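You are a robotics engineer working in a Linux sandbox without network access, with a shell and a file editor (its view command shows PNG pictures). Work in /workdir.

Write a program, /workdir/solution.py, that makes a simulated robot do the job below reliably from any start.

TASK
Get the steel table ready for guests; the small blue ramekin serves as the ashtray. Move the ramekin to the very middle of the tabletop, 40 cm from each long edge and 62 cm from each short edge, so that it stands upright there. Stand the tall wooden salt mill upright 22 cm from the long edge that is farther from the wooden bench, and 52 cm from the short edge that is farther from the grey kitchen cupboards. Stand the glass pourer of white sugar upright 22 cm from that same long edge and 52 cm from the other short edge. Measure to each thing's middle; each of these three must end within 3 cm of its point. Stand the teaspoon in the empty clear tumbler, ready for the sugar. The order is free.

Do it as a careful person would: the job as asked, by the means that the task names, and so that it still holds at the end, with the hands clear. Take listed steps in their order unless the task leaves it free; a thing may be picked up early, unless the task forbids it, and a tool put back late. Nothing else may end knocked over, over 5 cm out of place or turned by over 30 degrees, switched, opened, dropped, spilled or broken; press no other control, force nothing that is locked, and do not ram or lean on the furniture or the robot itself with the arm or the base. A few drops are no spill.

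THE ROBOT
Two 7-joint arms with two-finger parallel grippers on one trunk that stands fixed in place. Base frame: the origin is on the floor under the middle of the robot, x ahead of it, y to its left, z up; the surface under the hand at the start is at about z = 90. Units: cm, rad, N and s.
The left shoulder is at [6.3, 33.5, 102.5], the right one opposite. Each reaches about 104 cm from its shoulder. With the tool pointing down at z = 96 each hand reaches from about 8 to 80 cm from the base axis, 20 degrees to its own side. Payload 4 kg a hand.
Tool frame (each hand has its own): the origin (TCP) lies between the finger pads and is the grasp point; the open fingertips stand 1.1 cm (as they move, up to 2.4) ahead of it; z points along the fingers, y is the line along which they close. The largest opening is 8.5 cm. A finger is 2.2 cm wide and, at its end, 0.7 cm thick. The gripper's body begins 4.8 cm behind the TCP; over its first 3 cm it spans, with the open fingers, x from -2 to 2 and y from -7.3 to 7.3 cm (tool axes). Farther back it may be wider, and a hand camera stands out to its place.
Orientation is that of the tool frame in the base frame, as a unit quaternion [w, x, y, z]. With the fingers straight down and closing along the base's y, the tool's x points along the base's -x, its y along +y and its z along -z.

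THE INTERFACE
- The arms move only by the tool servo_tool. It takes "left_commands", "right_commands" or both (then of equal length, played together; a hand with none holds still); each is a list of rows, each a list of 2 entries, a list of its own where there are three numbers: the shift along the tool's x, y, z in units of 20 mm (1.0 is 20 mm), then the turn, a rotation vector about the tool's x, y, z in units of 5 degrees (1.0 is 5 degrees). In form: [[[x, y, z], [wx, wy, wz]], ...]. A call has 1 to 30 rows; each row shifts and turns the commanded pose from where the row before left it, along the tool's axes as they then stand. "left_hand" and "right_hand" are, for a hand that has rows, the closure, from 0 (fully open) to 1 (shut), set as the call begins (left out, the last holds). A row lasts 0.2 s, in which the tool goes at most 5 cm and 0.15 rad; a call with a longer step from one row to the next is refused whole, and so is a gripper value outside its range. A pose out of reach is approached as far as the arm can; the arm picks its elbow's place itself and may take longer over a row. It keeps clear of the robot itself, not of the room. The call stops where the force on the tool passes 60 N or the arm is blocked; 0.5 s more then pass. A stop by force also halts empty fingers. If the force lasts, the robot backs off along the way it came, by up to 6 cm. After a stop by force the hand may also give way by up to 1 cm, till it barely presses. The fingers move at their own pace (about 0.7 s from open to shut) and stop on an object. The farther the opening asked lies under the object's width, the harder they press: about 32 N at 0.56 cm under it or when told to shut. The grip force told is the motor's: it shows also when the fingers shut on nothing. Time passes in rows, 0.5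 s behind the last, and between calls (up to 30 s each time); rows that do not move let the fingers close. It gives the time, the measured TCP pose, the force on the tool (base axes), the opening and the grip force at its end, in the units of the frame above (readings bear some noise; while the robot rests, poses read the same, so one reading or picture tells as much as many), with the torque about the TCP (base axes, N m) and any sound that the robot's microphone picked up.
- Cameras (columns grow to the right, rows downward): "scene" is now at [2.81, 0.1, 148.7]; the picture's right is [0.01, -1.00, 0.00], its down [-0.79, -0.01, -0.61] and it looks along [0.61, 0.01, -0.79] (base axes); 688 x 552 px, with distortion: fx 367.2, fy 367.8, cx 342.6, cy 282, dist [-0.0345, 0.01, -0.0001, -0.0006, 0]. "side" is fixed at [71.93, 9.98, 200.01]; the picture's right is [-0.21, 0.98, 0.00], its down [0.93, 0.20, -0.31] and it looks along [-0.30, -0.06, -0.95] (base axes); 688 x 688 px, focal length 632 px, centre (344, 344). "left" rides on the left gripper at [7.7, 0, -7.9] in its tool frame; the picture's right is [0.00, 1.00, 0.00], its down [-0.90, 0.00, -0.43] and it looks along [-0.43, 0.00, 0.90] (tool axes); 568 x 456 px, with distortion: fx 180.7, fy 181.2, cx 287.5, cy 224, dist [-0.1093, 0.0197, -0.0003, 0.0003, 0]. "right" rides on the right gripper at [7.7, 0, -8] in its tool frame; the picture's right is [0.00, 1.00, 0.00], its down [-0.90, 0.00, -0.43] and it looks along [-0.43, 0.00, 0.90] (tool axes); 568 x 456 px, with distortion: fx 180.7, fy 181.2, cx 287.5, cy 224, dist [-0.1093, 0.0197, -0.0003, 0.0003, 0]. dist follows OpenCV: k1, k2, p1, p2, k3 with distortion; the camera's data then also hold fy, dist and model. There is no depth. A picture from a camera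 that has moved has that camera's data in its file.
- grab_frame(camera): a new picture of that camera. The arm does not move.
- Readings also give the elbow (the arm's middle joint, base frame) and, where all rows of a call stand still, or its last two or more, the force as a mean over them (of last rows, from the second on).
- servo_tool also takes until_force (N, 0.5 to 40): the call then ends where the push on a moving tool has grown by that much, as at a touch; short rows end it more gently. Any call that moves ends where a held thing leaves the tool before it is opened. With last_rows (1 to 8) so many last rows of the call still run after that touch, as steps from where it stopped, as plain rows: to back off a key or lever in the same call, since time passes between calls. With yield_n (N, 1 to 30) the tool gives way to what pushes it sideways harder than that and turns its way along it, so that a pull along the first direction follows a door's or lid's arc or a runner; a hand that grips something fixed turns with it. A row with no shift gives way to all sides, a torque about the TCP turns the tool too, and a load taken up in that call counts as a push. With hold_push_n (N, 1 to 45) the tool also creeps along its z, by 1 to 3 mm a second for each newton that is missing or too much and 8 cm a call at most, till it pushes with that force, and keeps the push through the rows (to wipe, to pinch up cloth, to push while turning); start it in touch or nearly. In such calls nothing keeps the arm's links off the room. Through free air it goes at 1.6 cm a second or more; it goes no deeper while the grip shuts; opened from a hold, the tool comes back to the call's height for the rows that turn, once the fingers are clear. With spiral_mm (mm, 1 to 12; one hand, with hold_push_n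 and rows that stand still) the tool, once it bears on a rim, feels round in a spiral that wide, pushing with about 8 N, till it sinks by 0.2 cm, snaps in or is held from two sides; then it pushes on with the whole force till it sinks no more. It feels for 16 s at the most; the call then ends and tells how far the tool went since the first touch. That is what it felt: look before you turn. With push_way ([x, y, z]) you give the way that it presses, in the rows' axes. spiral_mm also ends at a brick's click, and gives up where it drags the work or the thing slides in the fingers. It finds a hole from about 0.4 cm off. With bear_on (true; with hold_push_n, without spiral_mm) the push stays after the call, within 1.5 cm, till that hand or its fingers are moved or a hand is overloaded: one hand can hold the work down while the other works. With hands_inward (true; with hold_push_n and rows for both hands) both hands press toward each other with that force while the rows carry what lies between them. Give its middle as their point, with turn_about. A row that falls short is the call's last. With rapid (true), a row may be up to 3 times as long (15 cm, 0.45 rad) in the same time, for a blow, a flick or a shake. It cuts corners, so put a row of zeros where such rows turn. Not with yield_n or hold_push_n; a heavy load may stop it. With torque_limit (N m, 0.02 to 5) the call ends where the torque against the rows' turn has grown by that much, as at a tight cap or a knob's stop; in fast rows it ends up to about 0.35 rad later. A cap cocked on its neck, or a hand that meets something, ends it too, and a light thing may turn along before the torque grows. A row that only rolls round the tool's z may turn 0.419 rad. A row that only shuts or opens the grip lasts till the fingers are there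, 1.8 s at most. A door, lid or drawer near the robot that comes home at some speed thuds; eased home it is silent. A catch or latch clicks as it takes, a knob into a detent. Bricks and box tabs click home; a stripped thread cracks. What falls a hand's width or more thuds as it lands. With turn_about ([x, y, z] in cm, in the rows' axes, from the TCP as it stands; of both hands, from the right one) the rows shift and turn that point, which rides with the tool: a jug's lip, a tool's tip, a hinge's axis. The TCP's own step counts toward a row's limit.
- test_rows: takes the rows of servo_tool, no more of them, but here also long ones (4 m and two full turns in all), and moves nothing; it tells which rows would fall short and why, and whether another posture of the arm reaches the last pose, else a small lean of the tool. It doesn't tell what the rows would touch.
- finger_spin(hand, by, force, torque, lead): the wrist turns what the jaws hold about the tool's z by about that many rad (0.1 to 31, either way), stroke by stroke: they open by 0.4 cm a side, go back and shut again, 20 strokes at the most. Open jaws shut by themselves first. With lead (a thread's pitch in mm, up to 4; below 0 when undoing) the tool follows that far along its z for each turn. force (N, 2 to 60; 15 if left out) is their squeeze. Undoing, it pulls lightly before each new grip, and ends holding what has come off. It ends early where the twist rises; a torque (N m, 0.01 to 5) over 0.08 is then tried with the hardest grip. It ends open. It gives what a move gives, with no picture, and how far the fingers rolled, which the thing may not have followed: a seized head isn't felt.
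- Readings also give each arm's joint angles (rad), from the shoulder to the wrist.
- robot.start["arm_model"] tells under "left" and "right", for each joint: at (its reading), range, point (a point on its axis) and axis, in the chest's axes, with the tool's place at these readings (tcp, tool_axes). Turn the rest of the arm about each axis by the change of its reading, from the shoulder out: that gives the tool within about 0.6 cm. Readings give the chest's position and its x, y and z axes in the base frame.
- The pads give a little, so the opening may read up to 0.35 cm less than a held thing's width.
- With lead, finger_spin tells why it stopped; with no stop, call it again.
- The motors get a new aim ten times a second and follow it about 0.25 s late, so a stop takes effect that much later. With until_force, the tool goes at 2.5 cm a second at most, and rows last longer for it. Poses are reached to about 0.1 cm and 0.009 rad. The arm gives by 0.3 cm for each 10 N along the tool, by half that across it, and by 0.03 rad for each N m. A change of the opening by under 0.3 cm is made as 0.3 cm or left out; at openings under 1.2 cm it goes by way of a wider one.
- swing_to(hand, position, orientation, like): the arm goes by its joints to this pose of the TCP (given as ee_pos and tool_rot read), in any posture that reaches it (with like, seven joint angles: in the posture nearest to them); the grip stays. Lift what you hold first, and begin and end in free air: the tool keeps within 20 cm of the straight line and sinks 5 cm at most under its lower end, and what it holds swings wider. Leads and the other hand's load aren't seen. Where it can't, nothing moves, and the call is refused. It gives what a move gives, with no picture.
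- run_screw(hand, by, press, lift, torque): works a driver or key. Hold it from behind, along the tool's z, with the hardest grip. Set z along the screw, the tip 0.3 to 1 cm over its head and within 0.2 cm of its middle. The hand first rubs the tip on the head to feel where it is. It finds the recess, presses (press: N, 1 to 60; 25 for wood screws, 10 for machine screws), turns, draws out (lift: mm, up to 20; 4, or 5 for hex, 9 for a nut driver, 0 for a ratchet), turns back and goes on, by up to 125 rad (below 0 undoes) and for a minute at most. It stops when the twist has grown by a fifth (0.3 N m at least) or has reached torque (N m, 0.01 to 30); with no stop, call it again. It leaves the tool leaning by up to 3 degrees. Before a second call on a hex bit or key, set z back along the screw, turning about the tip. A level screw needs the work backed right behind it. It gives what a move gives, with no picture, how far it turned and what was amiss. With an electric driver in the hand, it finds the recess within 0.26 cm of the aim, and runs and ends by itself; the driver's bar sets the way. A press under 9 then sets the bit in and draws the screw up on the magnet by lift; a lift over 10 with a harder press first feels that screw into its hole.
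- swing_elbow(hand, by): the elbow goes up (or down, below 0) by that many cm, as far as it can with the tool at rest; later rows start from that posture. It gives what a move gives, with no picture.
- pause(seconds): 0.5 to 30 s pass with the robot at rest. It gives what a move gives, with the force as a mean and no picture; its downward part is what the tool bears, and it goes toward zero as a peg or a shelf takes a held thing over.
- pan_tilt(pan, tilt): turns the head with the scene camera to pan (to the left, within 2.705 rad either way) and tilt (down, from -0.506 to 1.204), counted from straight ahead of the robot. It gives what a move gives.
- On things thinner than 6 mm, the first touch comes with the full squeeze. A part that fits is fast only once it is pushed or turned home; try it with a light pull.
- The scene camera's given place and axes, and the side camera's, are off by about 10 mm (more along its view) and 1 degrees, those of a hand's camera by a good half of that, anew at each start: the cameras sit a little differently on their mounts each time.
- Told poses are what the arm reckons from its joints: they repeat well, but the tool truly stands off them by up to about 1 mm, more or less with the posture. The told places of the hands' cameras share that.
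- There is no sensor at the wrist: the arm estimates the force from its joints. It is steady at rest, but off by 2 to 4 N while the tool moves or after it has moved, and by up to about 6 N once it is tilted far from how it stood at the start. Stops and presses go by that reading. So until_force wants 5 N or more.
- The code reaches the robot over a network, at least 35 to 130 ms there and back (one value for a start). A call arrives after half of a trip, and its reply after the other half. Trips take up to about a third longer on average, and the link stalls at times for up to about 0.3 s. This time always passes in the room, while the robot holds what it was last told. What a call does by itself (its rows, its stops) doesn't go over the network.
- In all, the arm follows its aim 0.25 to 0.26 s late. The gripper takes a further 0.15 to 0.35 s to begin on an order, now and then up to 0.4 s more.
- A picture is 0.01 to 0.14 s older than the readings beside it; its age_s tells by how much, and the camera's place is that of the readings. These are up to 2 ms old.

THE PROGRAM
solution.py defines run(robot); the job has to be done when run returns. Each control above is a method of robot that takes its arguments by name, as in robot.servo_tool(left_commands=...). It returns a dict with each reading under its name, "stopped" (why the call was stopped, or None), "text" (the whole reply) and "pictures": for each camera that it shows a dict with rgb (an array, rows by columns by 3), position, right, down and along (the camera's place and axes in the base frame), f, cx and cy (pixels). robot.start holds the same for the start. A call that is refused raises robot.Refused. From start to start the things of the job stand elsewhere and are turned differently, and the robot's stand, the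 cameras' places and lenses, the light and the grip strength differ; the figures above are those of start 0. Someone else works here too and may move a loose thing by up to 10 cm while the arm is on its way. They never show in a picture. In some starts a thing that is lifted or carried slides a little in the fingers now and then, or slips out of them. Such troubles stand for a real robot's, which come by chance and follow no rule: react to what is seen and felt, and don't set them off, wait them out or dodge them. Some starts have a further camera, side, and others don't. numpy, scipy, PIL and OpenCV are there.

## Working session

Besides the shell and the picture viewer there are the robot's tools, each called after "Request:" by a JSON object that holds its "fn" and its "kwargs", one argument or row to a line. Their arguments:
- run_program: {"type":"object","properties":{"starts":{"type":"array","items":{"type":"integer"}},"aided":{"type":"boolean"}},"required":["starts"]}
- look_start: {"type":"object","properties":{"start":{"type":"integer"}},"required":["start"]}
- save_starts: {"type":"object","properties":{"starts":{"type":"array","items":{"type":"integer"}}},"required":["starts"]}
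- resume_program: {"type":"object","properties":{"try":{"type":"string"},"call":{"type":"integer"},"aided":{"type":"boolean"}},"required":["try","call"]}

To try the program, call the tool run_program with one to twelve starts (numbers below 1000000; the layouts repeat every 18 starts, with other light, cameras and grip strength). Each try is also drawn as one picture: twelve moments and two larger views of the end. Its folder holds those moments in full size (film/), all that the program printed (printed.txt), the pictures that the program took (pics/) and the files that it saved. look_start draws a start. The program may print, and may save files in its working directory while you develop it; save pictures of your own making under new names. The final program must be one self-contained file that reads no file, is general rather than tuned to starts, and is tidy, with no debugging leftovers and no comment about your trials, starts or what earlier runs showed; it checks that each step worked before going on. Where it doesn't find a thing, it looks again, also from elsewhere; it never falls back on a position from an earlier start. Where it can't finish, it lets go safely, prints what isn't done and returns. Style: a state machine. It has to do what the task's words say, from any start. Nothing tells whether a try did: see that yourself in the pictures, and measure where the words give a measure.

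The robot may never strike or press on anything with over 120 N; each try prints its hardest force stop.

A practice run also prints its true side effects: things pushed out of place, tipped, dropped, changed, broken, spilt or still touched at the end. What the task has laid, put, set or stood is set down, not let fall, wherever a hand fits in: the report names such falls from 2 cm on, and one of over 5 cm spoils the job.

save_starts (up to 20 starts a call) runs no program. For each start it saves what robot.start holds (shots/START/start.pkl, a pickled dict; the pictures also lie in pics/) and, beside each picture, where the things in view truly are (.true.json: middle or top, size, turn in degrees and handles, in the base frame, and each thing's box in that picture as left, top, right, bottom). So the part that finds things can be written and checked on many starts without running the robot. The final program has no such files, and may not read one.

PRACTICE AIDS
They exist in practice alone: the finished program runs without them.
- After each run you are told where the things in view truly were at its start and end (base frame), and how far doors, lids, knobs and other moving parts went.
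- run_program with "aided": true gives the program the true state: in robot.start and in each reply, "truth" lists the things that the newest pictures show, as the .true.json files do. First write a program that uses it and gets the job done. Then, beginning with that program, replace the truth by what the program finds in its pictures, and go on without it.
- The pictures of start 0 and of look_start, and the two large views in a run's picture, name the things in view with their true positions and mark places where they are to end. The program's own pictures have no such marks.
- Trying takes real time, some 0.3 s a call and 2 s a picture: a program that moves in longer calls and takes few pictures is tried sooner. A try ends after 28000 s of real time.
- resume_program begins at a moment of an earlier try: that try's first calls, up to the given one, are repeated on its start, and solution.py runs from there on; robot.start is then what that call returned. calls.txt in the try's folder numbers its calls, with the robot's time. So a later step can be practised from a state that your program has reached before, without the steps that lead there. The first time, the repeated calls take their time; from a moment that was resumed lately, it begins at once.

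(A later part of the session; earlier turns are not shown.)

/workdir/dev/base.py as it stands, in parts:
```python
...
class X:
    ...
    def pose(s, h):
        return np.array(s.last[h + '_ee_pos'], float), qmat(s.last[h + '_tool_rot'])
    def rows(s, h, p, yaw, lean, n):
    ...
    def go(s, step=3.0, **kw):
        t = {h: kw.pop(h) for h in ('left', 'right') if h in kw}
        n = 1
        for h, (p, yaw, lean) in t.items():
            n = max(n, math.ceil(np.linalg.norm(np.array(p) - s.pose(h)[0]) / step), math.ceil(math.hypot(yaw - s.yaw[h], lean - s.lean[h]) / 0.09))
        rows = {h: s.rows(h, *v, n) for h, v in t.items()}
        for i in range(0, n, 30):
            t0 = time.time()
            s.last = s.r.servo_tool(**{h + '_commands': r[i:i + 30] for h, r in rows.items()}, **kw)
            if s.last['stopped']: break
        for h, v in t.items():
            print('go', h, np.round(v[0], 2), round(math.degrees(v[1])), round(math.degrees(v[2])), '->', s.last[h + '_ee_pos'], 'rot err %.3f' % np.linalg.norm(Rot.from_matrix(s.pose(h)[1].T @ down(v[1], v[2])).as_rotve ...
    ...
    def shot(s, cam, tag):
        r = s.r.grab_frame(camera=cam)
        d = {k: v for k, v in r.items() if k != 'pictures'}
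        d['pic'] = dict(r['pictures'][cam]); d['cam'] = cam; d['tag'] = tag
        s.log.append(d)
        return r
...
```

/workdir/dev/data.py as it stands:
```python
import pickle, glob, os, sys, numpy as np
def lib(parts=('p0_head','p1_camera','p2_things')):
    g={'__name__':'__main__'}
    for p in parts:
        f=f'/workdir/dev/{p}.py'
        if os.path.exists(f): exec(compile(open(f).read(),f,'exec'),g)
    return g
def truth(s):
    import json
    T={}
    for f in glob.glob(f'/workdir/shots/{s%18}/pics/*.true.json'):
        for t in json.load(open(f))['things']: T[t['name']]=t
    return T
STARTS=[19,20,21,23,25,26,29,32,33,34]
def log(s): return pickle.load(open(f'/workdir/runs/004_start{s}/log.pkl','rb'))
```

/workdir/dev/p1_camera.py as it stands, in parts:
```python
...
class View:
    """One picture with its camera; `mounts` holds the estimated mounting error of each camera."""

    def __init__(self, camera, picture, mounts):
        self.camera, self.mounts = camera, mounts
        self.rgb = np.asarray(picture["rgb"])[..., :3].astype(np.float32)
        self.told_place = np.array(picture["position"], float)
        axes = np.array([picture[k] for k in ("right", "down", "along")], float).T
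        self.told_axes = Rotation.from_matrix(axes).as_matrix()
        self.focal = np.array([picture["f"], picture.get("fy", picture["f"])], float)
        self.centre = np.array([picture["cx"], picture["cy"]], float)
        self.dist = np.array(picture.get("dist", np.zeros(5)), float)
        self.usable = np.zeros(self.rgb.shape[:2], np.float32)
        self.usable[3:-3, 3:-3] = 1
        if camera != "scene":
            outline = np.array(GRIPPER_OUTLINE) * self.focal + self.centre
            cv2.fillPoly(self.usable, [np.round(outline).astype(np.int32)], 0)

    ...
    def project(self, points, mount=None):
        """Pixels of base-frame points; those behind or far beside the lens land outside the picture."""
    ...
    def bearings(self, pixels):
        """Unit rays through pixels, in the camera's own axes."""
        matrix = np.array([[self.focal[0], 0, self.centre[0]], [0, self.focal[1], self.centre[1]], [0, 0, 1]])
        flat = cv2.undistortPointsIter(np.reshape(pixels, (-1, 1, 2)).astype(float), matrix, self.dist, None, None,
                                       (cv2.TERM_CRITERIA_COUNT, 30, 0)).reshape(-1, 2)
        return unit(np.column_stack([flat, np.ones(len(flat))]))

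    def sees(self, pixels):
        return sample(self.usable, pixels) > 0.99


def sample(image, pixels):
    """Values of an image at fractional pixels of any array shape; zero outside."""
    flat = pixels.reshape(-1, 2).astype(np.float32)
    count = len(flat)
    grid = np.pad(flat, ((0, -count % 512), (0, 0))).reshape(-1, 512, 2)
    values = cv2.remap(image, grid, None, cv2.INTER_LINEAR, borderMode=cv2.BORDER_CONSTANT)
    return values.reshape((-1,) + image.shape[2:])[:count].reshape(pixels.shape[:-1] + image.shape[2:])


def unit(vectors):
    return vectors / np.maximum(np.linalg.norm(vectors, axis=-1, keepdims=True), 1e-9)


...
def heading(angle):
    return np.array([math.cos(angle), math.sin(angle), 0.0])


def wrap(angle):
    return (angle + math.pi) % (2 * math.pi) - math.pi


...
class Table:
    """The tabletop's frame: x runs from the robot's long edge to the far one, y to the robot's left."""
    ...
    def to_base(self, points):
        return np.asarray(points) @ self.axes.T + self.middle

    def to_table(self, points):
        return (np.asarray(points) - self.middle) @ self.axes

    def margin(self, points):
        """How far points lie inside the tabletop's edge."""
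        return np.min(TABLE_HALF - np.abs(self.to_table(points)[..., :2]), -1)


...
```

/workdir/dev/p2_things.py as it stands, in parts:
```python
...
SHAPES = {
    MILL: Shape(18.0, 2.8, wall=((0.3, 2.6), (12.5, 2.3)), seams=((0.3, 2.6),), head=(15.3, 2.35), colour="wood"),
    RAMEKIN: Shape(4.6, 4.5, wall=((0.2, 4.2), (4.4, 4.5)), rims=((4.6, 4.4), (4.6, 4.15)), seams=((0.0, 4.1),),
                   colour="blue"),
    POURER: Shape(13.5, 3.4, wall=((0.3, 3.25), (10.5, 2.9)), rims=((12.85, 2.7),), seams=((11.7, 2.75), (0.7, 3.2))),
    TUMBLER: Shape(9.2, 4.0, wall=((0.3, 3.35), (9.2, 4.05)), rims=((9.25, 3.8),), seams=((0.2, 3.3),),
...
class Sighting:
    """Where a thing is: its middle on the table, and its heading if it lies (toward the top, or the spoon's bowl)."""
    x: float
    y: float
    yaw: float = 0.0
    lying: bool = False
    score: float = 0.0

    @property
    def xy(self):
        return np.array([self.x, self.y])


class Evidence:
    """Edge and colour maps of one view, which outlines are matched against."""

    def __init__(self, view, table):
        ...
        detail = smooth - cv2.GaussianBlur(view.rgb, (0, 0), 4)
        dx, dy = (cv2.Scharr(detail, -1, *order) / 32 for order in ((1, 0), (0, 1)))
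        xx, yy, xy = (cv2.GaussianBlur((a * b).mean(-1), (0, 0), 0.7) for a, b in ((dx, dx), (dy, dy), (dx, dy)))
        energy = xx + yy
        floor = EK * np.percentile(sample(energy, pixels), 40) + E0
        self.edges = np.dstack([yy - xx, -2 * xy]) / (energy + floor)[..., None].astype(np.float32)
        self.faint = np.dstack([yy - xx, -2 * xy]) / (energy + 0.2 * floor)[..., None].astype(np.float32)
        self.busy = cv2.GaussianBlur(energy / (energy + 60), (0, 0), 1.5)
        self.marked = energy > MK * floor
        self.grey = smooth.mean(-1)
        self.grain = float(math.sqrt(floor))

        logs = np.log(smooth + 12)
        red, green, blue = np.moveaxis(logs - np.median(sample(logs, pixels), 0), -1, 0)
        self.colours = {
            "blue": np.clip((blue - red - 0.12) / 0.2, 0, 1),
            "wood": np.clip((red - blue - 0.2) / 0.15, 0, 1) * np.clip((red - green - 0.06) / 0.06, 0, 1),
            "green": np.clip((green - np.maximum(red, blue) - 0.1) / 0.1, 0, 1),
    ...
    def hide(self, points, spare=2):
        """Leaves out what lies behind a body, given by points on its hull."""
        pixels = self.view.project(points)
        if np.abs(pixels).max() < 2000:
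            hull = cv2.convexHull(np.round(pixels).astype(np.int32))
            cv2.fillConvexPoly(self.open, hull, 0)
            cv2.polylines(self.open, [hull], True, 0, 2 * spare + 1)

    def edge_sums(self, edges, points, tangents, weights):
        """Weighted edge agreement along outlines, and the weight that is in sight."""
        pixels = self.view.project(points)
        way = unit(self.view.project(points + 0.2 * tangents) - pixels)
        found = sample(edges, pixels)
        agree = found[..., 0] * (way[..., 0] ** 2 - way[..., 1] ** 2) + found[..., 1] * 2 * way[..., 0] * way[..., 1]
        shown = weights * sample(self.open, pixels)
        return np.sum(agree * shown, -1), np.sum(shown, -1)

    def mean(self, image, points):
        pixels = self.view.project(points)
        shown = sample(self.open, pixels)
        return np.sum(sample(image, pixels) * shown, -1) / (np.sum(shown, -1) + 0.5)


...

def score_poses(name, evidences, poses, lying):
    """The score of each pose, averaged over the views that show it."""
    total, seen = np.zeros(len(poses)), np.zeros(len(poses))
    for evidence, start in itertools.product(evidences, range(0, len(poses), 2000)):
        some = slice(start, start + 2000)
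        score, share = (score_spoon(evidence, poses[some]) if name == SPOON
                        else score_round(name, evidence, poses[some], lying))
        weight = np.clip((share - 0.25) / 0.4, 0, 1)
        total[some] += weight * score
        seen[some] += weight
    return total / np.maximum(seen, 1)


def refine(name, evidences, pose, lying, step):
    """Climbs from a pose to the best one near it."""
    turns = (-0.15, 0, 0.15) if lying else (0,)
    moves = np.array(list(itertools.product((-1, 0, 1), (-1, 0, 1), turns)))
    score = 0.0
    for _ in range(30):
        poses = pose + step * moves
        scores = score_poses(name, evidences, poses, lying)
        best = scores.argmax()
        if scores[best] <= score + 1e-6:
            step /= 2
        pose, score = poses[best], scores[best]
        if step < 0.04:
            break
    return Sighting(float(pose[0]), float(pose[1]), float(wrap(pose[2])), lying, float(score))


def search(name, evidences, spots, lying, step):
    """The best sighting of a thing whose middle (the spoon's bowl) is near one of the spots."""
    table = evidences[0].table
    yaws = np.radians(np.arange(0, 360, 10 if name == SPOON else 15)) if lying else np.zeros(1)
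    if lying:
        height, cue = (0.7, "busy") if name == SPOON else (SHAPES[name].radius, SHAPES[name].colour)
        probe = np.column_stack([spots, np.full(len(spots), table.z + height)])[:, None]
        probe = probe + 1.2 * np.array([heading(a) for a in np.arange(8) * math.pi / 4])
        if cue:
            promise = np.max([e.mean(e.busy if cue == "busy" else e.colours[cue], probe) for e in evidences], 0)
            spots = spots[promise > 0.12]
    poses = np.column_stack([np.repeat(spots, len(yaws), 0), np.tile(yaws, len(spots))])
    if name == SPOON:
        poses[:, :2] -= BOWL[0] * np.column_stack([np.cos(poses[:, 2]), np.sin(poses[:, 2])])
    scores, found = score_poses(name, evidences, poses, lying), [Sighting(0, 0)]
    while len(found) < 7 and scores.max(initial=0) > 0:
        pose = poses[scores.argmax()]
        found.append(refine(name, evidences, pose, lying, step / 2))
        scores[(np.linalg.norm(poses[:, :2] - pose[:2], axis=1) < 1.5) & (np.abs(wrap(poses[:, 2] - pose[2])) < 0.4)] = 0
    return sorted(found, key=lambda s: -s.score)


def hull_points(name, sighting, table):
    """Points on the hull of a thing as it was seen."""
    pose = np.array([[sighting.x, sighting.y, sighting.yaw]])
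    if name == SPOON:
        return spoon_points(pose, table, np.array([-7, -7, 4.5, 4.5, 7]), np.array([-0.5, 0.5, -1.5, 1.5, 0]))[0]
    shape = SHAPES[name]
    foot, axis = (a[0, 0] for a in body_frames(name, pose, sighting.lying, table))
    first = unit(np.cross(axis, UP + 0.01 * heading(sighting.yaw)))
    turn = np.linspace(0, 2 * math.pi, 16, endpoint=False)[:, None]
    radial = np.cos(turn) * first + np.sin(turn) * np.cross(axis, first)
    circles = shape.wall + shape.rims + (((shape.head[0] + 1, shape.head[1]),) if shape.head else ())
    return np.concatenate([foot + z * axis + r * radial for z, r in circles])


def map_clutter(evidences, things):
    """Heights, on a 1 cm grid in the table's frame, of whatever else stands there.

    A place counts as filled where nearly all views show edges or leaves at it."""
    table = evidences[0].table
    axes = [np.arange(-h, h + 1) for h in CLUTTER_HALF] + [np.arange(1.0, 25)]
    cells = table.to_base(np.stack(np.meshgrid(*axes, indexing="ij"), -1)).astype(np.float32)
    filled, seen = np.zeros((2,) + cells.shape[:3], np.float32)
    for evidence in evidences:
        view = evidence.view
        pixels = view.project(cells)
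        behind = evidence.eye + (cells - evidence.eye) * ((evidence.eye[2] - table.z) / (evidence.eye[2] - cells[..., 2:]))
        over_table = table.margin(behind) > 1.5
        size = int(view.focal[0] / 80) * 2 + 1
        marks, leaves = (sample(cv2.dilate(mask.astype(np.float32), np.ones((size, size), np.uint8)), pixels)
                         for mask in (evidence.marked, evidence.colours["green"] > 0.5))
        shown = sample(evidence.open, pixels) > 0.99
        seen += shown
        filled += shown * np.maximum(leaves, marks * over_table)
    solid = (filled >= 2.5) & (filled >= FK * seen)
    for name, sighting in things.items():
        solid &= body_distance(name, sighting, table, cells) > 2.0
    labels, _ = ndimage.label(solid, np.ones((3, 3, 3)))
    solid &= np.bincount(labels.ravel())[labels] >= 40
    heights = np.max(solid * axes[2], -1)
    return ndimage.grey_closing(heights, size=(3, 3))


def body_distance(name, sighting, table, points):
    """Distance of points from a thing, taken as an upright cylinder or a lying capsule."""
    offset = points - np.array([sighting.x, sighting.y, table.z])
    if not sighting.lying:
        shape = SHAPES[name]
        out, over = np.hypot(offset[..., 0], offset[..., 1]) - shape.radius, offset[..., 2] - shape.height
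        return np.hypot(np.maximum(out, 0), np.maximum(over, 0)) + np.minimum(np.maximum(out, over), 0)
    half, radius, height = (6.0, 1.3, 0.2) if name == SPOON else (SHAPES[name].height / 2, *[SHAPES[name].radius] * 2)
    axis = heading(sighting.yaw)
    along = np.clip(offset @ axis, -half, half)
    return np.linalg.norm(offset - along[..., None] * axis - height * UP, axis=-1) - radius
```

View /tmp/a.png

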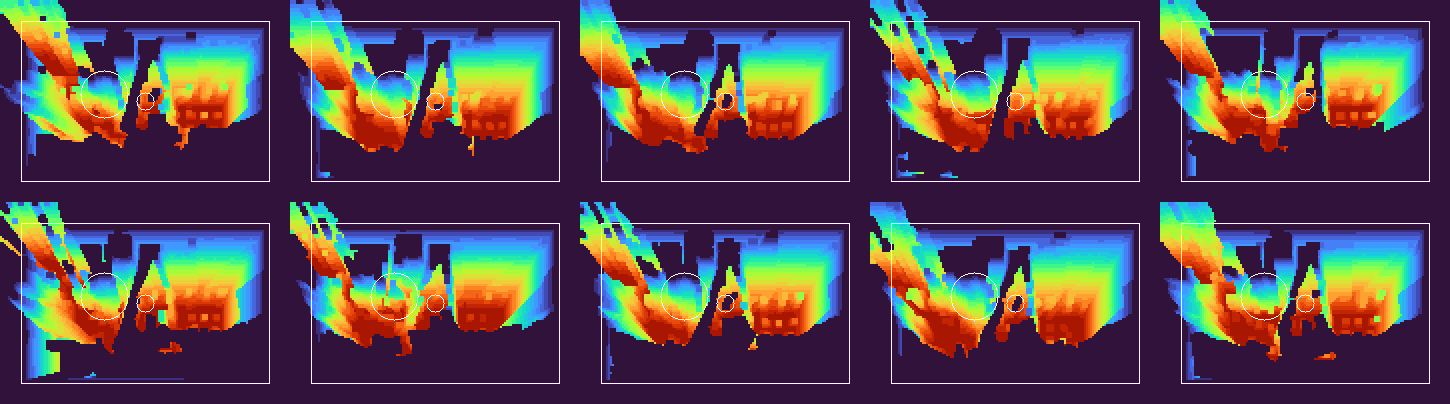

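```bash
cd /workdir/dev; python3 - <<'EOF'
s=open('p2_things.py').read()
a=s.index('def map_clutter'); b=s.index('def body_distance')
s=s[:a]+'''def stereo_points(first, others, table):
    """Points on whatever rises from the table, where one view's marks agree with those of two views near it."""
    rows, columns = np.mgrid[:first.rgb.shape[0], :first.rgb.shape[1]]
    eye, axes = first.pose()
    rays = (first.bearings(np.dstack([columns, rows])) @ axes.T).reshape(rows.shape + (3,)).astype(np.float32)
    run = rays / np.maximum(-rays[..., 2:], 0.2)

    def detail(view):
        return cv2.GaussianBlur(view.rgb, (0, 0), 0.8) - cv2.GaussianBlur(view.rgb, (0, 0), 2.5)

    def pooled(a, b):
        return cv2.blur((a * b).mean(-1), (7, 7))

    marks, other_marks = detail(first), [detail(view) for view in others]
    strength = pooled(marks, marks)
    heights = np.arange(-3.0, 27, 0.75)
    agreement = np.ones((len(heights),) + rows.shape, np.float32)
    for layer, height in zip(agreement, heights):
        points = eye.astype(np.float32) + run * np.float32(eye[2] - table.z - height)
        for view, image in zip(others, other_marks):
            pixels = view.project(points)
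            seen = sample(image, pixels)
            alike = pooled(marks, seen) / np.sqrt((strength + 0.3) * (pooled(seen, seen) + 0.3))
            np.minimum(layer, alike * view.sees(pixels), out=layer)
    height = heights[agreement.argmax(0)]
    points = eye + run * (eye[2] - table.z - height)[..., None]
    steady = cv2.blur((np.abs(height - cv2.medianBlur(height.astype(np.float32), 5)) < 1).astype(np.float32), (5, 5))
    good = (agreement.max(0) > SA) & (steady > 0.7) & (height > 1.4) & (height < heights[-1]) & (first.usable > 0)
    return points[good & (rays[..., 2] < -0.45) & (table.margin(points) > -height / 3)]


class Clutter:
    """The distance to everything on the table that is not one of the job's things."""

    def __init__(self, points, things, table):
        self.table = table
        for name, sighting in things.items():
            points = points[body_distance(name, sighting, table, points) > 2.5]
        self.corner = np.append(-TABLE_HALF - 15, 0)
        counts = np.zeros(np.append(2 * TABLE_HALF + 31, 45).astype(int), np.float32)
        cells = self.cells(points)
        np.add.at(counts, cells, 1)
        solid = (counts > 0) & (ndimage.uniform_filter(counts, 3) * 27 > SC)
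        labels, _ = ndimage.label(ndimage.binary_dilation(solid, iterations=1))
        solid &= np.bincount(labels[cells], minlength=labels.max() + 1)[labels] > SD
        solid = np.logical_or.accumulate(solid[..., ::-1], -1)[..., ::-1]
        self.heights = solid.sum(-1)
        self.field = ndimage.distance_transform_edt(~solid) if solid.any() else np.full(solid.shape, 99.0)

    def cells(self, points):
        index = np.round(self.table.to_table(points) - self.corner).astype(int)
        return tuple(np.moveaxis(np.clip(index, 0, np.append(2 * TABLE_HALF + 30, 44).astype(int)), -1, 0))

    def distance(self, points):
        return self.field[self.cells(points)]


'''+s[b:]
s=s.replace("        self.marked = energy > MK * floor\n","")
s=s.replace('''    def edge_sums(''','''    def hide_balls(self, balls):
        """Leaves out what lies behind balls, given as rows of (x, y, z, radius)."""
        corners = unit(np.array([c for c in itertools.product((-1, 0, 1), repeat=3) if any(c)], float))
        for ball in balls:
            self.hide(ball[:3] + ball[3] * corners)

    def edge_sums(''')
s=s.replace('''def score_poses(name, evidences, poses, lying):
    """The score of each pose, averaged over the views that show it."""
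    total, seen = np.zeros(len(poses)), np.zeros(len(poses))''','''def score_poses(name, evidences, poses, lying):
    """The score of each pose, averaged over the views that show it, and how fully it is shown."""
    total, seen = np.zeros(len(poses)), np.zeros(len(poses))''')
s=s.replace("    return total / np.maximum(seen, 1)\n","    return total / np.maximum(seen, 1), np.minimum(seen, 1)\n")
s=s.replace("scores = score_poses(name, evidences, poses, lying)\n","scores = score_poses(name, evidences, poses, lying)[0]\n")
s=s.replace("scores, found = score_poses(name, evidences, poses, lying), [","scores, found = score_poses(name, evidences, poses, lying)[0], [")
s=s.replace('''    @property
    def xy(self):
        return np.array([self.x, self.y])
''','''    @property
    def xy(self):
        return np.array([self.x, self.y])

    @property
    def pose(self):
        return np.array([self.x, self.y, self.yaw])
''')
s=s.replace("pose = np.array([[sighting.x, sighting.y, sighting.yaw]])","pose = sighting.pose[None]")
s=s.replace('''    table = evidences[0].table
    yaws''','''    table = evidences[0].table
    yaws''')
open('p2_things.py','w').write(s)

s=open('p1_camera.py').read()
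s=s.replace("def __init__(self, camera, picture, mounts):","def __init__(self, camera, picture, mounts, opening=WIDE_OPEN):")
s=s.replace("outline = np.array(GRIPPER_OUTLINE) * self.focal + self.centre","outline = gripper_outline(opening) * self.focal + self.centre")
s=s.replace('''def sample(image''','''def gripper_outline(opening):
    """What a hand's own gripper covers in its camera, in focal lengths from the picture's centre."""
    gap, tip = opening / 24.4, 0.03 + 0.07 * (opening / WIDE_OPEN) ** 2
    half = np.array([(max(gap - 0.09, 0), 0.56), (max(gap - 0.09, 0), tip), (gap + 0.17, tip), (gap + 0.33, tip + 0.23),
                     (gap + 0.6, tip + 0.3), (1.7, 1.1), (1.7, 1.4)])
    return np.concatenate([half, half[::-1] * [-1, 1]])


def sample(image''')
open('p1_camera.py','w').write(s)
EOF
cat > p0_head.py <<'EOF'
"""Lays the steel table: ramekin, salt mill and sugar pourer to their points, the teaspoon into the tumbler.

Lengths are in cm and angles in rad. A tool pose is (x, y, z, yaw, lean): yaw is the heading of the hand's camera
side, and lean tips the fingers from straight down toward that heading.
"""
import itertools
import math
from dataclasses import dataclass, replace
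from enum import Enum, auto

import cv2
import numpy as np
from scipy import ndimage
from scipy.optimize import least_squares
from scipy.spatial.transform import Rotation

UP = np.array([0.0, 0.0, 1.0])
SURFACE_Z = 90.0
TABLE_HALF = np.array([40.0, 62.0])
WIDE_OPEN = 8.5
MOUNT_SPREAD = np.array([0.7, 0.7, 1.2, 0.014, 0.014, 0.014])

MILL, RAMEKIN, POURER, TUMBLER, SPOON = "salt mill", "ramekin", "sugar pourer", "tumbler", "teaspoon"
EK, E0 = 6, 4
BOWL = (4.6, 2.3, 1.35)
SPOON_HEIGHTS = ((-7, -1, 2, 7), (0.4, 1.0, 0.8, 1.0))
HW0, HW1 = 0.45, 0.25
SA, SC, SD = 0.75, 25, 150


EOF
cat > p3_arms.py <<'EOF'


# ---------------------------------------------------------------- the arms

def tool_axes(poses):
    """Rotation matrices of tool poses."""
    yaw, lean = poses[..., 3], poses[..., 4:5]
    ahead = np.stack([np.cos(yaw), np.sin(yaw), np.zeros_like(yaw)], -1)
    x, z = np.cos(lean) * ahead + np.sin(lean) * UP, np.sin(lean) * ahead - np.cos(lean) * UP
    return np.stack([x, np.cross(z, x), z], -1)


def shifted(pose, offset):
    return np.concatenate([pose[:3] + offset, pose[3:]])


def backed_off(pose, distance):
    return shifted(pose, -distance * tool_axes(pose)[:, 2])


def fingertip(opening):
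    """How far the fingertips stand ahead of the TCP."""
    return math.sqrt(5.7 ** 2 - (opening / 2 - 0.52) ** 2) - 3.25


def hand_balls(opening):
    """Balls (x, y, z, radius) in the tool frame that cover fingers, gripper, cameras and wrist."""
    tip, half = fingertip(opening), opening / 2
    pairs = [(0, half + 0.5, tip - 1.0, 1.2), (0, half + 0.9, tip - 3.0, 1.4), (0, half + 1.5, tip - 5.3, 1.8),
             (0, 3.9 + 0.18 * opening, -7, 2.1), (0, 1.8, -7, 2.4), (5, 2.7, -16, 2.8)]
    singles = [(0, 0, -10, 4.3), (0, 0, -14, 4.6), (0, 0, -19, 5), (0, 0, -24, 5), (0, 0, -30, 5.5), (8, 0, -9, 2.6)]
    return np.array([(x, sign * y, z, r) for x, y, z, r in pairs for sign in (-1, 1)] + singles, float)


def placed(balls, poses):
    """Base-frame centres of tool-frame balls."""
    return poses[..., None, :3] + balls[:, :3] @ np.swapaxes(tool_axes(poses), -1, -2)


class Arm:
    """One arm: its readings, a model of its reach, and its moves."""

    def __init__(self, link, name):
        self.link, self.name, self.side = link, name, 1 if name == "left" else -1
        model = link.robot.start["arm_model"][name]
        shoulder, elbow, wrist = (np.array(model["point"][k]) for k in (1, 3, 5))
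        self.shoulder = shoulder + link.readings["chest position"]
        self.lengths = [np.linalg.norm(a - b) for a, b in ((shoulder, elbow), (elbow, wrist), (wrist, model["tcp"]))]
        self.yaw = -self.side * math.pi
        self.park = np.array([25, 60 * self.side, 122, 0.95 * self.side, 0.2])

    @property
    def opening(self):
        return self.link.readings[self.name + "_width"]

    @property
    def axes(self):
        w, x, y, z = self.link.readings[self.name + "_tool_rot"]
        return Rotation.from_quat([x, y, z, w]).as_matrix()

    @property
    def pose(self):
        axes = self.axes
        yaw = self.yaw + wrap(math.atan2(axes[0, 1], -axes[1, 1]) - self.yaw)
        lean = math.atan2(axes[:, 2] @ heading(yaw), -axes[2, 2])
        return np.array([*self.link.readings[self.name + "_ee_pos"], yaw, lean])

    def balls(self):
        """Balls in the base frame that cover the whole arm as it stands."""
        hand = hand_balls(self.opening)
        centres, elbow = placed(hand, self.pose), np.array(self.link.readings[self.name + "_elbow"])
        wrist = backed_off(self.pose, self.lengths[2])[:3]
        links = np.concatenate([np.linspace(self.shoulder, elbow, 9), np.linspace(elbow, wrist, 8)])
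        return np.column_stack([np.concatenate([centres, links]), np.append(hand[:, 3], [6.0] * len(links))])

    def strain(self, poses):
        """How near the joints come to their ends along paths of poses, elbow up: 0 is easy, above 1 out of reach."""
        upper, fore, hand = self.lengths
        axes = tool_axes(poses)
        line = poses[..., :3] - hand * axes[..., 2] - self.shoulder
        span = np.linalg.norm(line, axis=-1, keepdims=True)
        along = line / span
        hinge = unit(np.cross(UP, along))
        rise = np.arccos(np.clip((upper ** 2 + span ** 2 - fore ** 2) / (2 * upper * span), -1, 1))
        forearm = unit(line - upper * (np.cos(rise) * along + np.sin(rise) * np.cross(along, hinge)))
        bend = np.cross(forearm, axes[..., 2])

        def turn(start, end, about):
            angle = np.arctan2(np.sum(np.cross(start, end) * about, -1), np.sum(start * end, -1))
            return np.abs(np.unwrap(angle, axis=-1))

        pitch = np.arctan2(np.linalg.norm(bend, axis=-1), np.sum(forearm * axes[..., 2], -1))
        ranges = ((span[..., 0], 66, 72.3), (span[..., 0], 32, 25.5), (np.hypot(line[..., 0], line[..., 1]), 20, 8),
                  (pitch, 1.7, 2.03), (pitch, 0.5, 0.12), (turn(hinge, bend, forearm), 1.5, 2.7),
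                  (turn(bend, -axes[..., 1], axes[..., 2]), 2.2, 2.95))
        return np.max([np.maximum((value - easy) / (end - easy), 0) for value, easy, end in ranges], (0, -1))

    def rows(self, poses):
        """The servo rows that lead from the measured pose through the given ones."""
        rows, place, axes = [], self.pose[:3], self.axes
        for pose, next_axes in zip(poses, tool_axes(poses)):
            turn = Rotation.from_matrix(axes.T @ next_axes).as_rotvec()
            rows.append([((pose[:3] - place) @ axes / 2).tolist(), (turn / math.radians(5)).tolist()])
            place, axes = pose[:3], next_axes
        return rows

    def can_follow(self, waypoints):
        """Asks the robot whether the arm gets through the waypoints."""
        poses, last = [], self.pose
        for pose in waypoints:
            poses += list(np.linspace(last, pose, 2 + int(np.abs(pose - last)[3:].max() / 0.6))[1:])
            last = pose
        try:
            reply = self.link.robot.test_rows(**{self.name + "_commands": self.rows(np.array(poses[:30]))})
        except self.link.robot.Refused:
            return True
        return "would fall short" not in reply["text"]

    def move(self, goal, step=FREE_STEP, **options):
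        return self.link.move({self: goal}, step, **options)

    def set_opening(self, opening):
        closure = float(np.clip(1 - opening / WIDE_OPEN, 0, 1))
        self.link.call("servo_tool", **{self.name + "_commands": [[[0, 0, 0], [0, 0, 0]]], self.name + "_hand": closure})


class Link:
    """The robot, with its latest readings."""

    def __init__(self, robot):
        self.robot, self.readings = robot, dict(robot.start)
        self.mounts = {camera: np.zeros(6) for camera in ("left", "right", "scene")}
        self.arms = [Arm(self, "left"), Arm(self, "right")]

    def call(self, control, **arguments):
        reply = getattr(self.robot, control)(**arguments)
        self.readings.update(reply)
        return reply

    def view(self, camera):
        picture = self.call("grab_frame", camera=camera)["pictures"][camera]
        return View(camera, picture, self.mounts, self.readings.get(camera + "_width", WIDE_OPEN))

    def move(self, goals, step=FREE_STEP, **options):
        """Moves arms straight to their goal poses, easing in and out. Returns why that stopped, or None."""
        def rows_needed():
            gaps = [goal - arm.pose for arm, goal in goals.items()]
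            return max(max(np.linalg.norm(g[:3]) / step, np.linalg.norm(g[3:]) / 0.085) for g in gaps)

        for calls_left in range(math.ceil((rows_needed() + 0.01) / 28), 0, -1):
            count = min(math.ceil(rows_needed() / calls_left) + 2, 30)
            speed = np.minimum(np.minimum(np.arange(count), np.arange(count)[::-1]) + 1, 3)
            shares = np.cumsum(speed)[:, None] / speed.sum() / calls_left
            rows = {arm.name + "_commands": arm.rows(arm.pose + shares * (goal - arm.pose)) for arm, goal in goals.items()}
            expected = {arm: arm.pose[3] + (goal[3] - arm.pose[3]) / calls_left / 2 for arm, goal in goals.items()}
            stopped = self.call("servo_tool", **rows, **options)["stopped"]
            for arm, yaw in expected.items():
                arm.yaw = yaw
                arm.yaw = arm.pose[3]
            if stopped:
                return stopped
        gaps = [goal - arm.pose for arm, goal in goals.items()]
        return "fell short" if any(np.linalg.norm(g[:3]) > 1.0 or np.abs(g[3:]).max() > 0.06 for g in gaps) else None
EOF
cat > p4_plan.py <<'EOF'


# ---------------------------------------------------------------- planning

@dataclass(frozen=True)
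class Grip:
    """A way to hold a thing: the hand's lean, and which wall (ramekin) or which way round (spoon)."""
    lean: float
    side: int = 1


@dataclass
class Plan:
    name: str
    arm: Arm
    grip: Grip
    grasp: np.ndarray
    release: np.ndarray
    goal: np.ndarray
    cost: float
    approach: list = None
    carry: list = None


def grips_for(name):
    if name == SPOON:
        return [Grip(math.radians(lean), side) for lean in SPOON_LEANS for side in (1, -1)]
    sides = (1, -1) if name == RAMEKIN else (1,)
    return [Grip(math.radians(lean), side) for lean in (12, 20, 28, 36) for side in sides]


def standing_pose(name, grip, xy, yaw, table):
    """The tool's pose while it holds a thing that stands at xy."""
    height, aside = GRIP_POINTS[name]
    offset = grip.side * aside * heading(yaw + math.pi / 2)
    return np.array([xy[0] + offset[0], xy[1] + offset[1], table.z + height, yaw, grip.lean])


def spoon_grasp(grip, spoon, table):
    """The tool's pose with the fingertips on the table, either side of the handle's end."""
    tip, sin, cos = fingertip(0.8), math.sin(grip.lean), math.cos(grip.lean)
    place = np.append(spoon.xy, table.z) + (SPOON_HOLD - tip * sin + SPOON_CORNER * sin) * heading(spoon.yaw)
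    return np.array([*place + (tip * cos + 1.1 * sin) * UP, spoon.yaw + (grip.side < 0) * math.pi, grip.side * grip.lean])


def spoon_in_hand(grip):
    """The spoon's tip and its direction in the tool frame."""
    grasp = spoon_grasp(grip, Sighting(0, 0), Table(0, 0, 0, 0))
    axes = tool_axes(grasp)
    return (np.array([7.0, 0, 0.9]) - grasp[:3]) @ axes, axes[0]


def spoon_release(grip, tumbler_xy, azimuth, slant, table):
    """The tool's pose with the spoon's tip on the tumbler's bottom and its handle slanting toward the azimuth."""
    lean = math.pi / 2 - grip.lean - slant
    pose = np.array([0, 0, 0, azimuth + (grip.side > 0) * math.pi, -grip.side * lean])
    tip = np.append(tumbler_xy, table.z + TUMBLER_BOTTOM) - 4.0 * math.tan(slant) * heading(azimuth)
    return shifted(pose, tip - tool_axes(pose) @ spoon_in_hand(grip)[0])


def load_balls(name, grip):
    """Balls in the tool frame that cover the held thing."""
    if name == SPOON:
        tip, way = spoon_in_hand(grip)
        return np.array([[*tip - back * way, radius] for back, radius in ((1, 1.2), (3, 1.4), (5.5, 0.7), (8, 0.7))])
    shape, pose = SHAPES[name], standing_pose(name, grip, (0, 0), 0.0, Table(0, 0, 0, 0))
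    points = np.array([(shape.radius - 0.8) * heading(turn) + height * UP for turn in np.arange(8) * math.pi / 4
                       for height in np.linspace(1, shape.height - 1, int(shape.height / 4) + 1)])
    return np.column_stack([(points - pose[:3]) @ tool_axes(pose), np.ones(len(points))])


def entry_pose(name, grip, release):
    """From where the held thing goes straight to its release pose."""
    if name != SPOON:
        return shifted(release, CARRY_HEIGHTS[0] * UP)
    way = tool_axes(release) @ spoon_in_hand(grip)[1]
    return shifted(release, unit(UP - way) * (SHAPES[TUMBLER].height + 2.5))


def sampled(waypoints, count):
    """Evenly spaced poses along each leg of paths given as arrays (..., waypoint, 5)."""
    shares = np.linspace(0, 1, count)[:, None]
    legs = waypoints[..., :-1, None, :] * (1 - shares) + waypoints[..., 1:, None, :] * shares
    return legs.reshape(waypoints.shape[:-2] + (-1, 5))


class Planner:
    """Chooses hand, grip and ways that keep the arm within its reach and everything clear of other things."""

    def __init__(self, table, things, clutter, spoon_home, least_gap):
        self.table, self.things, self.clutter = table, things, clutter
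        self.spoon_home, self.least_gap = spoon_home, least_gap

    def gap(self, points, without):
        """The distance from points to the nearest thing or clutter."""
        gap = self.clutter.distance(points) - min(self.least_gap, 0) * 2
        for name, sighting in self.things.items():
            if name not in without:
                gap = np.minimum(gap, body_distance(name, sighting, self.table, points))
                if name == TUMBLER and self.spoon_home:
                    gap = np.minimum(gap, body_distance(name, sighting, self.table, points - 5 * UP) - 2)
        return gap

    def cost(self, arm, waypoints, balls, without=(), count=12):
        """The cost of paths (..., waypoint, 5); infinite where they can't be taken."""
        poses = sampled(np.asarray(waypoints), count)
        centres = placed(balls, poses)
        gaps = np.min(self.gap(centres, without) - balls[:, 3], -1)
        body = balls[:, 3] > 2
        gaps = np.minimum(gaps, np.min(centres[..., body, 2] - balls[body, 3], -1) - self.table.z + 0.5)
        tight, strain = np.maximum(4 - gaps, 0) ** 2, arm.strain(poses)
        cost = tight.max(-1) + tight.mean(-1) + 6 * strain ** 2
        return np.where((gaps.min(-1) < self.least_gap) | (strain > 1), np.inf, cost)

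    def travel(self, arm, goal, without=()):
        """Waypoints for the empty hand from where it is to a pose, over the top of everything; None if there are none."""
        start, balls, routes = arm.pose, hand_balls(WIDE_OPEN), []
        for turns, level in itertools.product((-1, 0, 1), self.table.z + np.array([27, 23, 18])):
            end = np.append(goal[:3], [goal[3] - turns * 2 * math.pi + 2 * math.pi * round((start[3] - goal[3]) / 2 / math.pi),
                                       goal[4]])
            rise, sink = (shifted(pose, max(level - pose[2], 0) * UP) for pose in (start, end))
            half = (rise + sink) / 2
            for place, lean in itertools.product((half[:3], [42, 20 * arm.side, level]), (half[4], 0.0, 0.35)):
                routes.append([start, rise, np.array([*place, half[3], lean]), sink, end])
        routes = np.array(routes)
        legs = np.diff(routes, axis=1)
        costs = (self.cost(arm, routes, balls, without) + 0.03 * np.linalg.norm(legs[..., :3], axis=-1).sum(-1)
                 + 0.5 * np.abs(legs[..., 3:]).sum((1, 2)) + 0.3 * np.maximum(self.table.z + 27 - routes[:, 2, 2], 0))
        return simplified(routes[costs.argmin()])[1:] if np.isfinite(costs.min()) else None

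    def carry(self, plan):
        """The cheapest way from the grasp to the entry pose, as low as it can be, and its cost."""
        name, grasp = plan.name, plan.grasp
        balls = np.concatenate([hand_balls(HELD_WIDTHS[name][1]), load_balls(name, plan.grip)])
        corners = np.stack(np.meshgrid(np.arange(-35.0, 0, 7), np.arange(-49.0, 50, 7), [0.0]), -1).reshape(-1, 3)
        entry = entry_pose(name, plan.grip, plan.release)
        corners = np.vstack([(grasp[:2] + entry[:2]) / 2, self.table.to_base(corners)[:, :2]])
        first, second = (np.linalg.norm(corners - pose[:2], axis=1) + 0.1 for pose in (grasp, entry))
        detour = first + second - first[0] - second[0]
        corners, first, second, detour = (values[detour < 30] for values in (corners, first, second, detour))
        best = np.inf, None
        for lift, turns in itertools.product(CARRY_HEIGHTS, (0, -1, 1)):
            yaw = grasp[3] + wrap(entry[3] - grasp[3]) + turns * 2 * math.pi
            base = LIFT_COSTS[name] * (lift - CARRY_HEIGHTS[0]) + abs(yaw - grasp[3])
            if base >= best[0] or abs(yaw - grasp[3]) > 5.5:
                continue
            end = np.append(entry[:3], [yaw, entry[4]])
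            rise, sink = shifted(grasp, lift * UP), shifted(end, max(grasp[2] + lift - end[2], 0) * UP)
            middles = rise + (sink - rise) * (first / (first + second))[:, None]
            middles[:, :2] = corners
            routes = np.array([[rise, middle, sink] for middle in middles])
            costs = self.cost(plan.arm, routes, balls, (name,), 18) + base + 0.2 * detour + 0.5 * (detour > 0)
            costs += self.cost(plan.arm, [[shifted(grasp, CARRY_HEIGHTS[0] * UP), rise], [sink, end]], balls, (name,)).max() / 4
            if costs.min() < best[0]:
                best = costs.min(), simplified([*routes[costs.argmin()], end])
        return best

    def ends(self, name, arm, grip, goal):
        """The grasps and the releases of one grip, each as (costs, poses)."""
        sighting, yaws = self.things[name], np.radians(np.arange(0, 360, 15))
        if name == SPOON:
            grasps = [spoon_grasp(grip, sighting, self.table)]
            releases = [spoon_release(grip, goal, yaw, slant, self.table) for yaw in yaws for slant in SPOON_SLANTS]
        else:
            grasps, releases = ([standing_pose(name, grip, xy, yaw, self.table) for yaw in yaws] for xy in (sighting.xy, goal))
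        hand = hand_balls(OPENINGS[name])
        grasp_costs = self.cost(arm, [[backed_off(p, HOVER), p] for p in grasps], hand, (name,), 6)
        release_costs = self.cost(arm, [[backed_off(p, HOVER), p, entry_pose(name, grip, p)] for p in releases],
                                  hand, (name, TUMBLER) if name == SPOON else (name,), 6)
        if name == SPOON:
            release_costs += self.cost(arm, [[p, entry_pose(name, grip, p)] for p in releases], hand[4:], (name,), 6) / 2
        return (grasp_costs, grasps), (release_costs, releases)

    def plan(self, name, goal, arms, grips=None):
        """The best whole plan for taking a thing to a goal, or None."""
        if name != SPOON:
            column = np.append(goal, self.table.z) + np.arange(1, SHAPES[name].height, 2)[:, None] * UP
            if self.gap(column, (name,)).min() - SHAPES[name].radius < self.least_gap:
                return None
        drafts = []
        for arm, grip in itertools.product(arms, grips or grips_for(name)):
            (grasp_costs, grasps), (release_costs, releases) = self.ends(name, arm, grip, goal)
            turn = np.abs(wrap(np.array(grasps)[:, None, 3] - np.array(releases)[:, 3]))
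            costs = grasp_costs[:, None] + release_costs + grip_cost(name, grip)
            for index in np.argsort(costs + turn, None)[:9:4]:
                i, j = np.unravel_index(index, costs.shape)
                if np.isfinite(costs[i, j]):
                    drafts.append(Plan(name, arm, grip, grasps[i], releases[j], goal, costs[i, j]))
        plans = []
        for draft in sorted(drafts, key=lambda d: d.cost)[:16]:
            if len(plans) >= 5:
                break
            draft.approach = self.travel(draft.arm, backed_off(draft.grasp, HOVER))
            if draft.approach is not None:
                draft.grasp[3] = draft.approach[-1][3]
                cost, draft.carry = self.carry(draft)
                if draft.carry is not None:
                    draft.cost, draft.release = draft.cost + cost, np.append(draft.release[:3], draft.carry[-1][3:])
                    plans.append(draft)
        for plan in sorted(plans, key=lambda p: p.cost):
            if plan.arm.can_follow([*plan.approach, plan.grasp, *plan.carry, plan.release, backed_off(plan.release, HOVER)]):
                return plan
        return None


def grip_cost(name, grip):
    if name == SPOON:
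        return 0.0
    return 10 * (grip.lean - 0.4) ** 2


def simplified(waypoints):
    """Drops the waypoints that lie on the straight way between their neighbours."""
    kept = [waypoints[0]]
    for pose, following in zip(waypoints[1:], waypoints[2:]):
        line = np.linspace(kept[-1], following, 201)
        if np.abs((line - pose) * [1, 1, 1, 20, 20]).max(1).min() > 0.3:
            kept.append(pose)
    return kept + [waypoints[-1]]
EOF
cat >> p0_head.py <<'EOF'
FREE_STEP, CARRY_STEP = 3.2, 1.8
HOVER = 9.0
CARRY_HEIGHTS = (3.0, 7.5, 12.0, 16.5, 21.0)
LIFT_COSTS = {MILL: 2.0, POURER: 2.0, RAMEKIN: 2.0, SPOON: 0.3}
GRIP_POINTS = {MILL: (15.2, 0.0), POURER: (11.2, 0.0), RAMEKIN: (4.2, 4.15)}
OPENINGS = {MILL: 8.5, POURER: 8.5, RAMEKIN: 3.6, SPOON: 3.4}
HELD_WIDTHS = {MILL: (3.5, 5.9), POURER: (4.5, 7.1), RAMEKIN: (0.15, 1.6), SPOON: (0.15, 1.6)}
SPOON_LEANS, SPOON_SLANTS = (12, 24), (0.3, 0.42)
SPOON_HOLD, SPOON_CORNER = -5.2, 1.5
TUMBLER_BOTTOM = 1.5
GOALS = {RAMEKIN: (0.0, 0.0), MILL: (22 - 40.0, 62 - 52.0), POURER: (22 - 40.0, 52 - 62.0)}
FOUND = {MILL: 0.45, RAMEKIN: 0.5, POURER: 0.52, TUMBLER: 0.5, SPOON: 0.44}


EOF
cat > t_plan.py <<'EOF'
from data import *; import time
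G=lib(('p0_head','p1_camera','p2_things','p3_arms','p4_plan')); globals().update(G)
np.set_printoptions(precision=1,suppress=True,linewidth=200)
class Rb:
    Refused=RuntimeError
    def test_rows(s,**k): return {'text':''}
for s in eval(sys.argv[1]):
    T=truth(s); t=Table(*T['steel table']['top'][:2],0,90.)
    rb=Rb(); rb.start=pickle.load(open(f'/workdir/shots/{s%18}/start.pkl','rb')); link=Link(rb)
    for a in link.arms:
        q=Rotation.from_matrix(tool_axes(a.park)).as_quat(); link.readings[a.name+'_ee_pos']=a.park[:3]; link.readings[a.name+'_tool_rot']=[q[3],*q[:3]]; a.yaw=a.park[3]
    th={n:Sighting(*T[n]['centre'][:2],np.radians(T[n]['yaw']),n==SPOON) for n in (MILL,RAMEKIN,POURER,TUMBLER,SPOON)}
    rng=np.random.default_rng(0); a=rng.uniform(0,7,20000); r=np.sqrt(rng.uniform(0,1,20000)); c=np.c_[np.cos(a),np.sin(a),0*a]
    pts=t.to_base(np.vstack([c*11.8+(3.5,20.4,8),c*r[:,None]*11+(-8,41,18),rng.uniform((1,-56,3),(32,-11,3.1),(60000,3))]))
    cl=Clutter(pts,th,t); home=False; out=[]; todo=[RAMEKIN,SPOON,MILL,POURER]; t0=time.time()
    while todo:
        P=Planner(t,th,cl,home,0.6); best=None
        for n in todo:
            goal=th[TUMBLER].xy if n==SPOON else t.to_base([*GOALS[n],0])[:2]
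            p=P.plan(n,goal,link.arms)
            if p and (best is None or p.cost<best.cost): best=p
            if p and p.cost<20: break
        if best is None: out.append('STUCK '+str(todo)); break
        p=best; todo.remove(p.name)
        out.append(f"{p.name[:3]} {p.arm.name[0]} l{np.degrees(p.grip.lean):.0f}/{p.grip.side} y{np.degrees(p.grasp[3]):.0f}>{np.degrees(p.release[3]):.0f} up{p.carry[0][2]-p.grasp[2]:.0f} n{len(p.carry)} c{p.cost:.0f}")
        if p.name==SPOON: del th[SPOON]; home=True
        else: th[p.name]=Sighting(*p.goal)
    print(s,' | '.join(out),round(time.time()-t0))
EOF
python3 t_plan.py "range(18)"
```

```text
0 ram l l20/-1 y-45>-45 up3 n2 c0 | tea r l12/1 y-51>-105 up12 n2 c6 | sal r l20/1 y30>30 up3 n2 c0 | sug l l20/1 y0>0 up3 n3 c1 1
1 ram r l20/-1 y45>45 up3 n3 c1 | tea r l12/1 y161>150 up8 n3 c5 | sal l l20/1 y-60>-60 up3 n2 c0 | sug l l28/1 y-60>-60 up3 n3 c7 1
2 ram l l28/-1 y-60>-60 up3 n3 c1 | tea r l24/1 y112>105 up3 n3 c3 | sal l l28/1 y-45>-45 up3 n2 c0 | sug l l36/1 y15>15 up3 n3 c14 1
3 ram r l20/1 y45>45 up3 n3 c6 | sal l l28/1 y-45>-45 up3 n3 c5 | sug r l20/1 y30>30 up3 n3 c1 | STUCK ['teaspoon'] 1
4 ram l l28/-1 y-60>-75 up3 n3 c4 | tea r l24/-1 y114>75 up12 n2 c5 | sal l l20/1 y-45>-45 up3 n2 c0 | sug l l20/1 y-30>-30 up3 n3 c1 1
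5 ram l l28/-1 y-45>-45 up3 n3 c3 | tea r l12/1 y-51>-90 up16 n2 c6 | sal l l28/1 y-75>-75 up3 n2 c0 | sug l l12/1 y-60>-45 up3 n3 c13 1
6 ram r l20/1 y75>60 up3 n3 c4 | tea r l24/-1 y129>75 up8 n2 c5 | sal r l20/1 y75>75 up3 n2 c0 | sug l l20/1 y-30>-30 up3 n3 c5 1
7 ram r l20/1 y75>75 up3 n3 c1 | tea l l12/-1 y-180>-105 up12 n3 c7 | sal r l20/1 y-15>-15 up3 n2 c0 | sug r l28/1 y30>30 up3 n3 c1 1
8 ram l l20/-1 y-60>-45 up3 n3 c7 | tea r l24/1 y-1>-105 up16 n2 c7 | sal l l20/1 y-60>-60 up3 n2 c5 | sug l l20/1 y-30>-30 up3 n3 c1 1
9 ram r l20/1 y90>60 up3 n3 c2 | tea r l12/1 y38>90 up3 n2 c5 | sal r l20/1 y30>30 up3 n2 c0 | sug l l20/1 y0>-15 up3 n3 c1 1
10 ram r l20/-1 y-15>-15 up3 n3 c2 | tea r l12/-1 y-21>-45 up8 n2 c5 | sal l l20/1 y-45>-45 up3 n2 c1 | sug l l36/1 y0>0 up3 n3 c17 1
11 ram l l20/-1 y-60>-60 up3 n3 c1 | tea r l12/1 y94>90 up12 n3 c7 | sal l l20/1 y-45>-45 up3 n2 c0 | sug r l20/1 y45>45 up3 n3 c1 1
12 ram l l20/-1 y-90>-60 up3 n3 c9 | tea r l12/1 y166>135 up16 n3 c17 | sal l l20/1 y-45>-45 up3 n2 c0 | sug l l28/1 y-60>-60 up3 n3 c3 1
13 ram r l28/1 y75>75 up3 n3 c1 | tea r l12/1 y47>75 up3 n3 c6 | sal l l20/1 y-60>-60 up3 n2 c0 | sug r l28/1 y45>45 up3 n3 c1 1
14 ram r l20/1 y60>60 up3 n3 c8 | sal l l20/1 y-45>-45 up3 n2 c0 | sug l l20/1 y-90>-90 up3 n3 c13 | STUCK ['teaspoon'] 1
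15 ram r l28/-1 y45>45 up3 n3 c9 | tea r l24/1 y82>90 up3 n3 c4 | sal r l20/1 y30>45 up3 n3 c3 | sug l l28/1 y-30>-30 up3 n3 c5 1
16 ram r l20/1 y60>60 up3 n3 c1 | tea r l12/-1 y-14>-90 up8 n3 c12 | sal r l20/1 y15>15 up3 n3 c13 | sug l l20/1 y-15>-15 up3 n3 c1 1
17 ram r l28/1 y45>45 up3 n3 c7 | sal r l20/1 y45>45 up3 n2 c1 | sug l l20/1 y-75>-75 up3 n3 c16 | STUCK ['teaspoon'] 1
```

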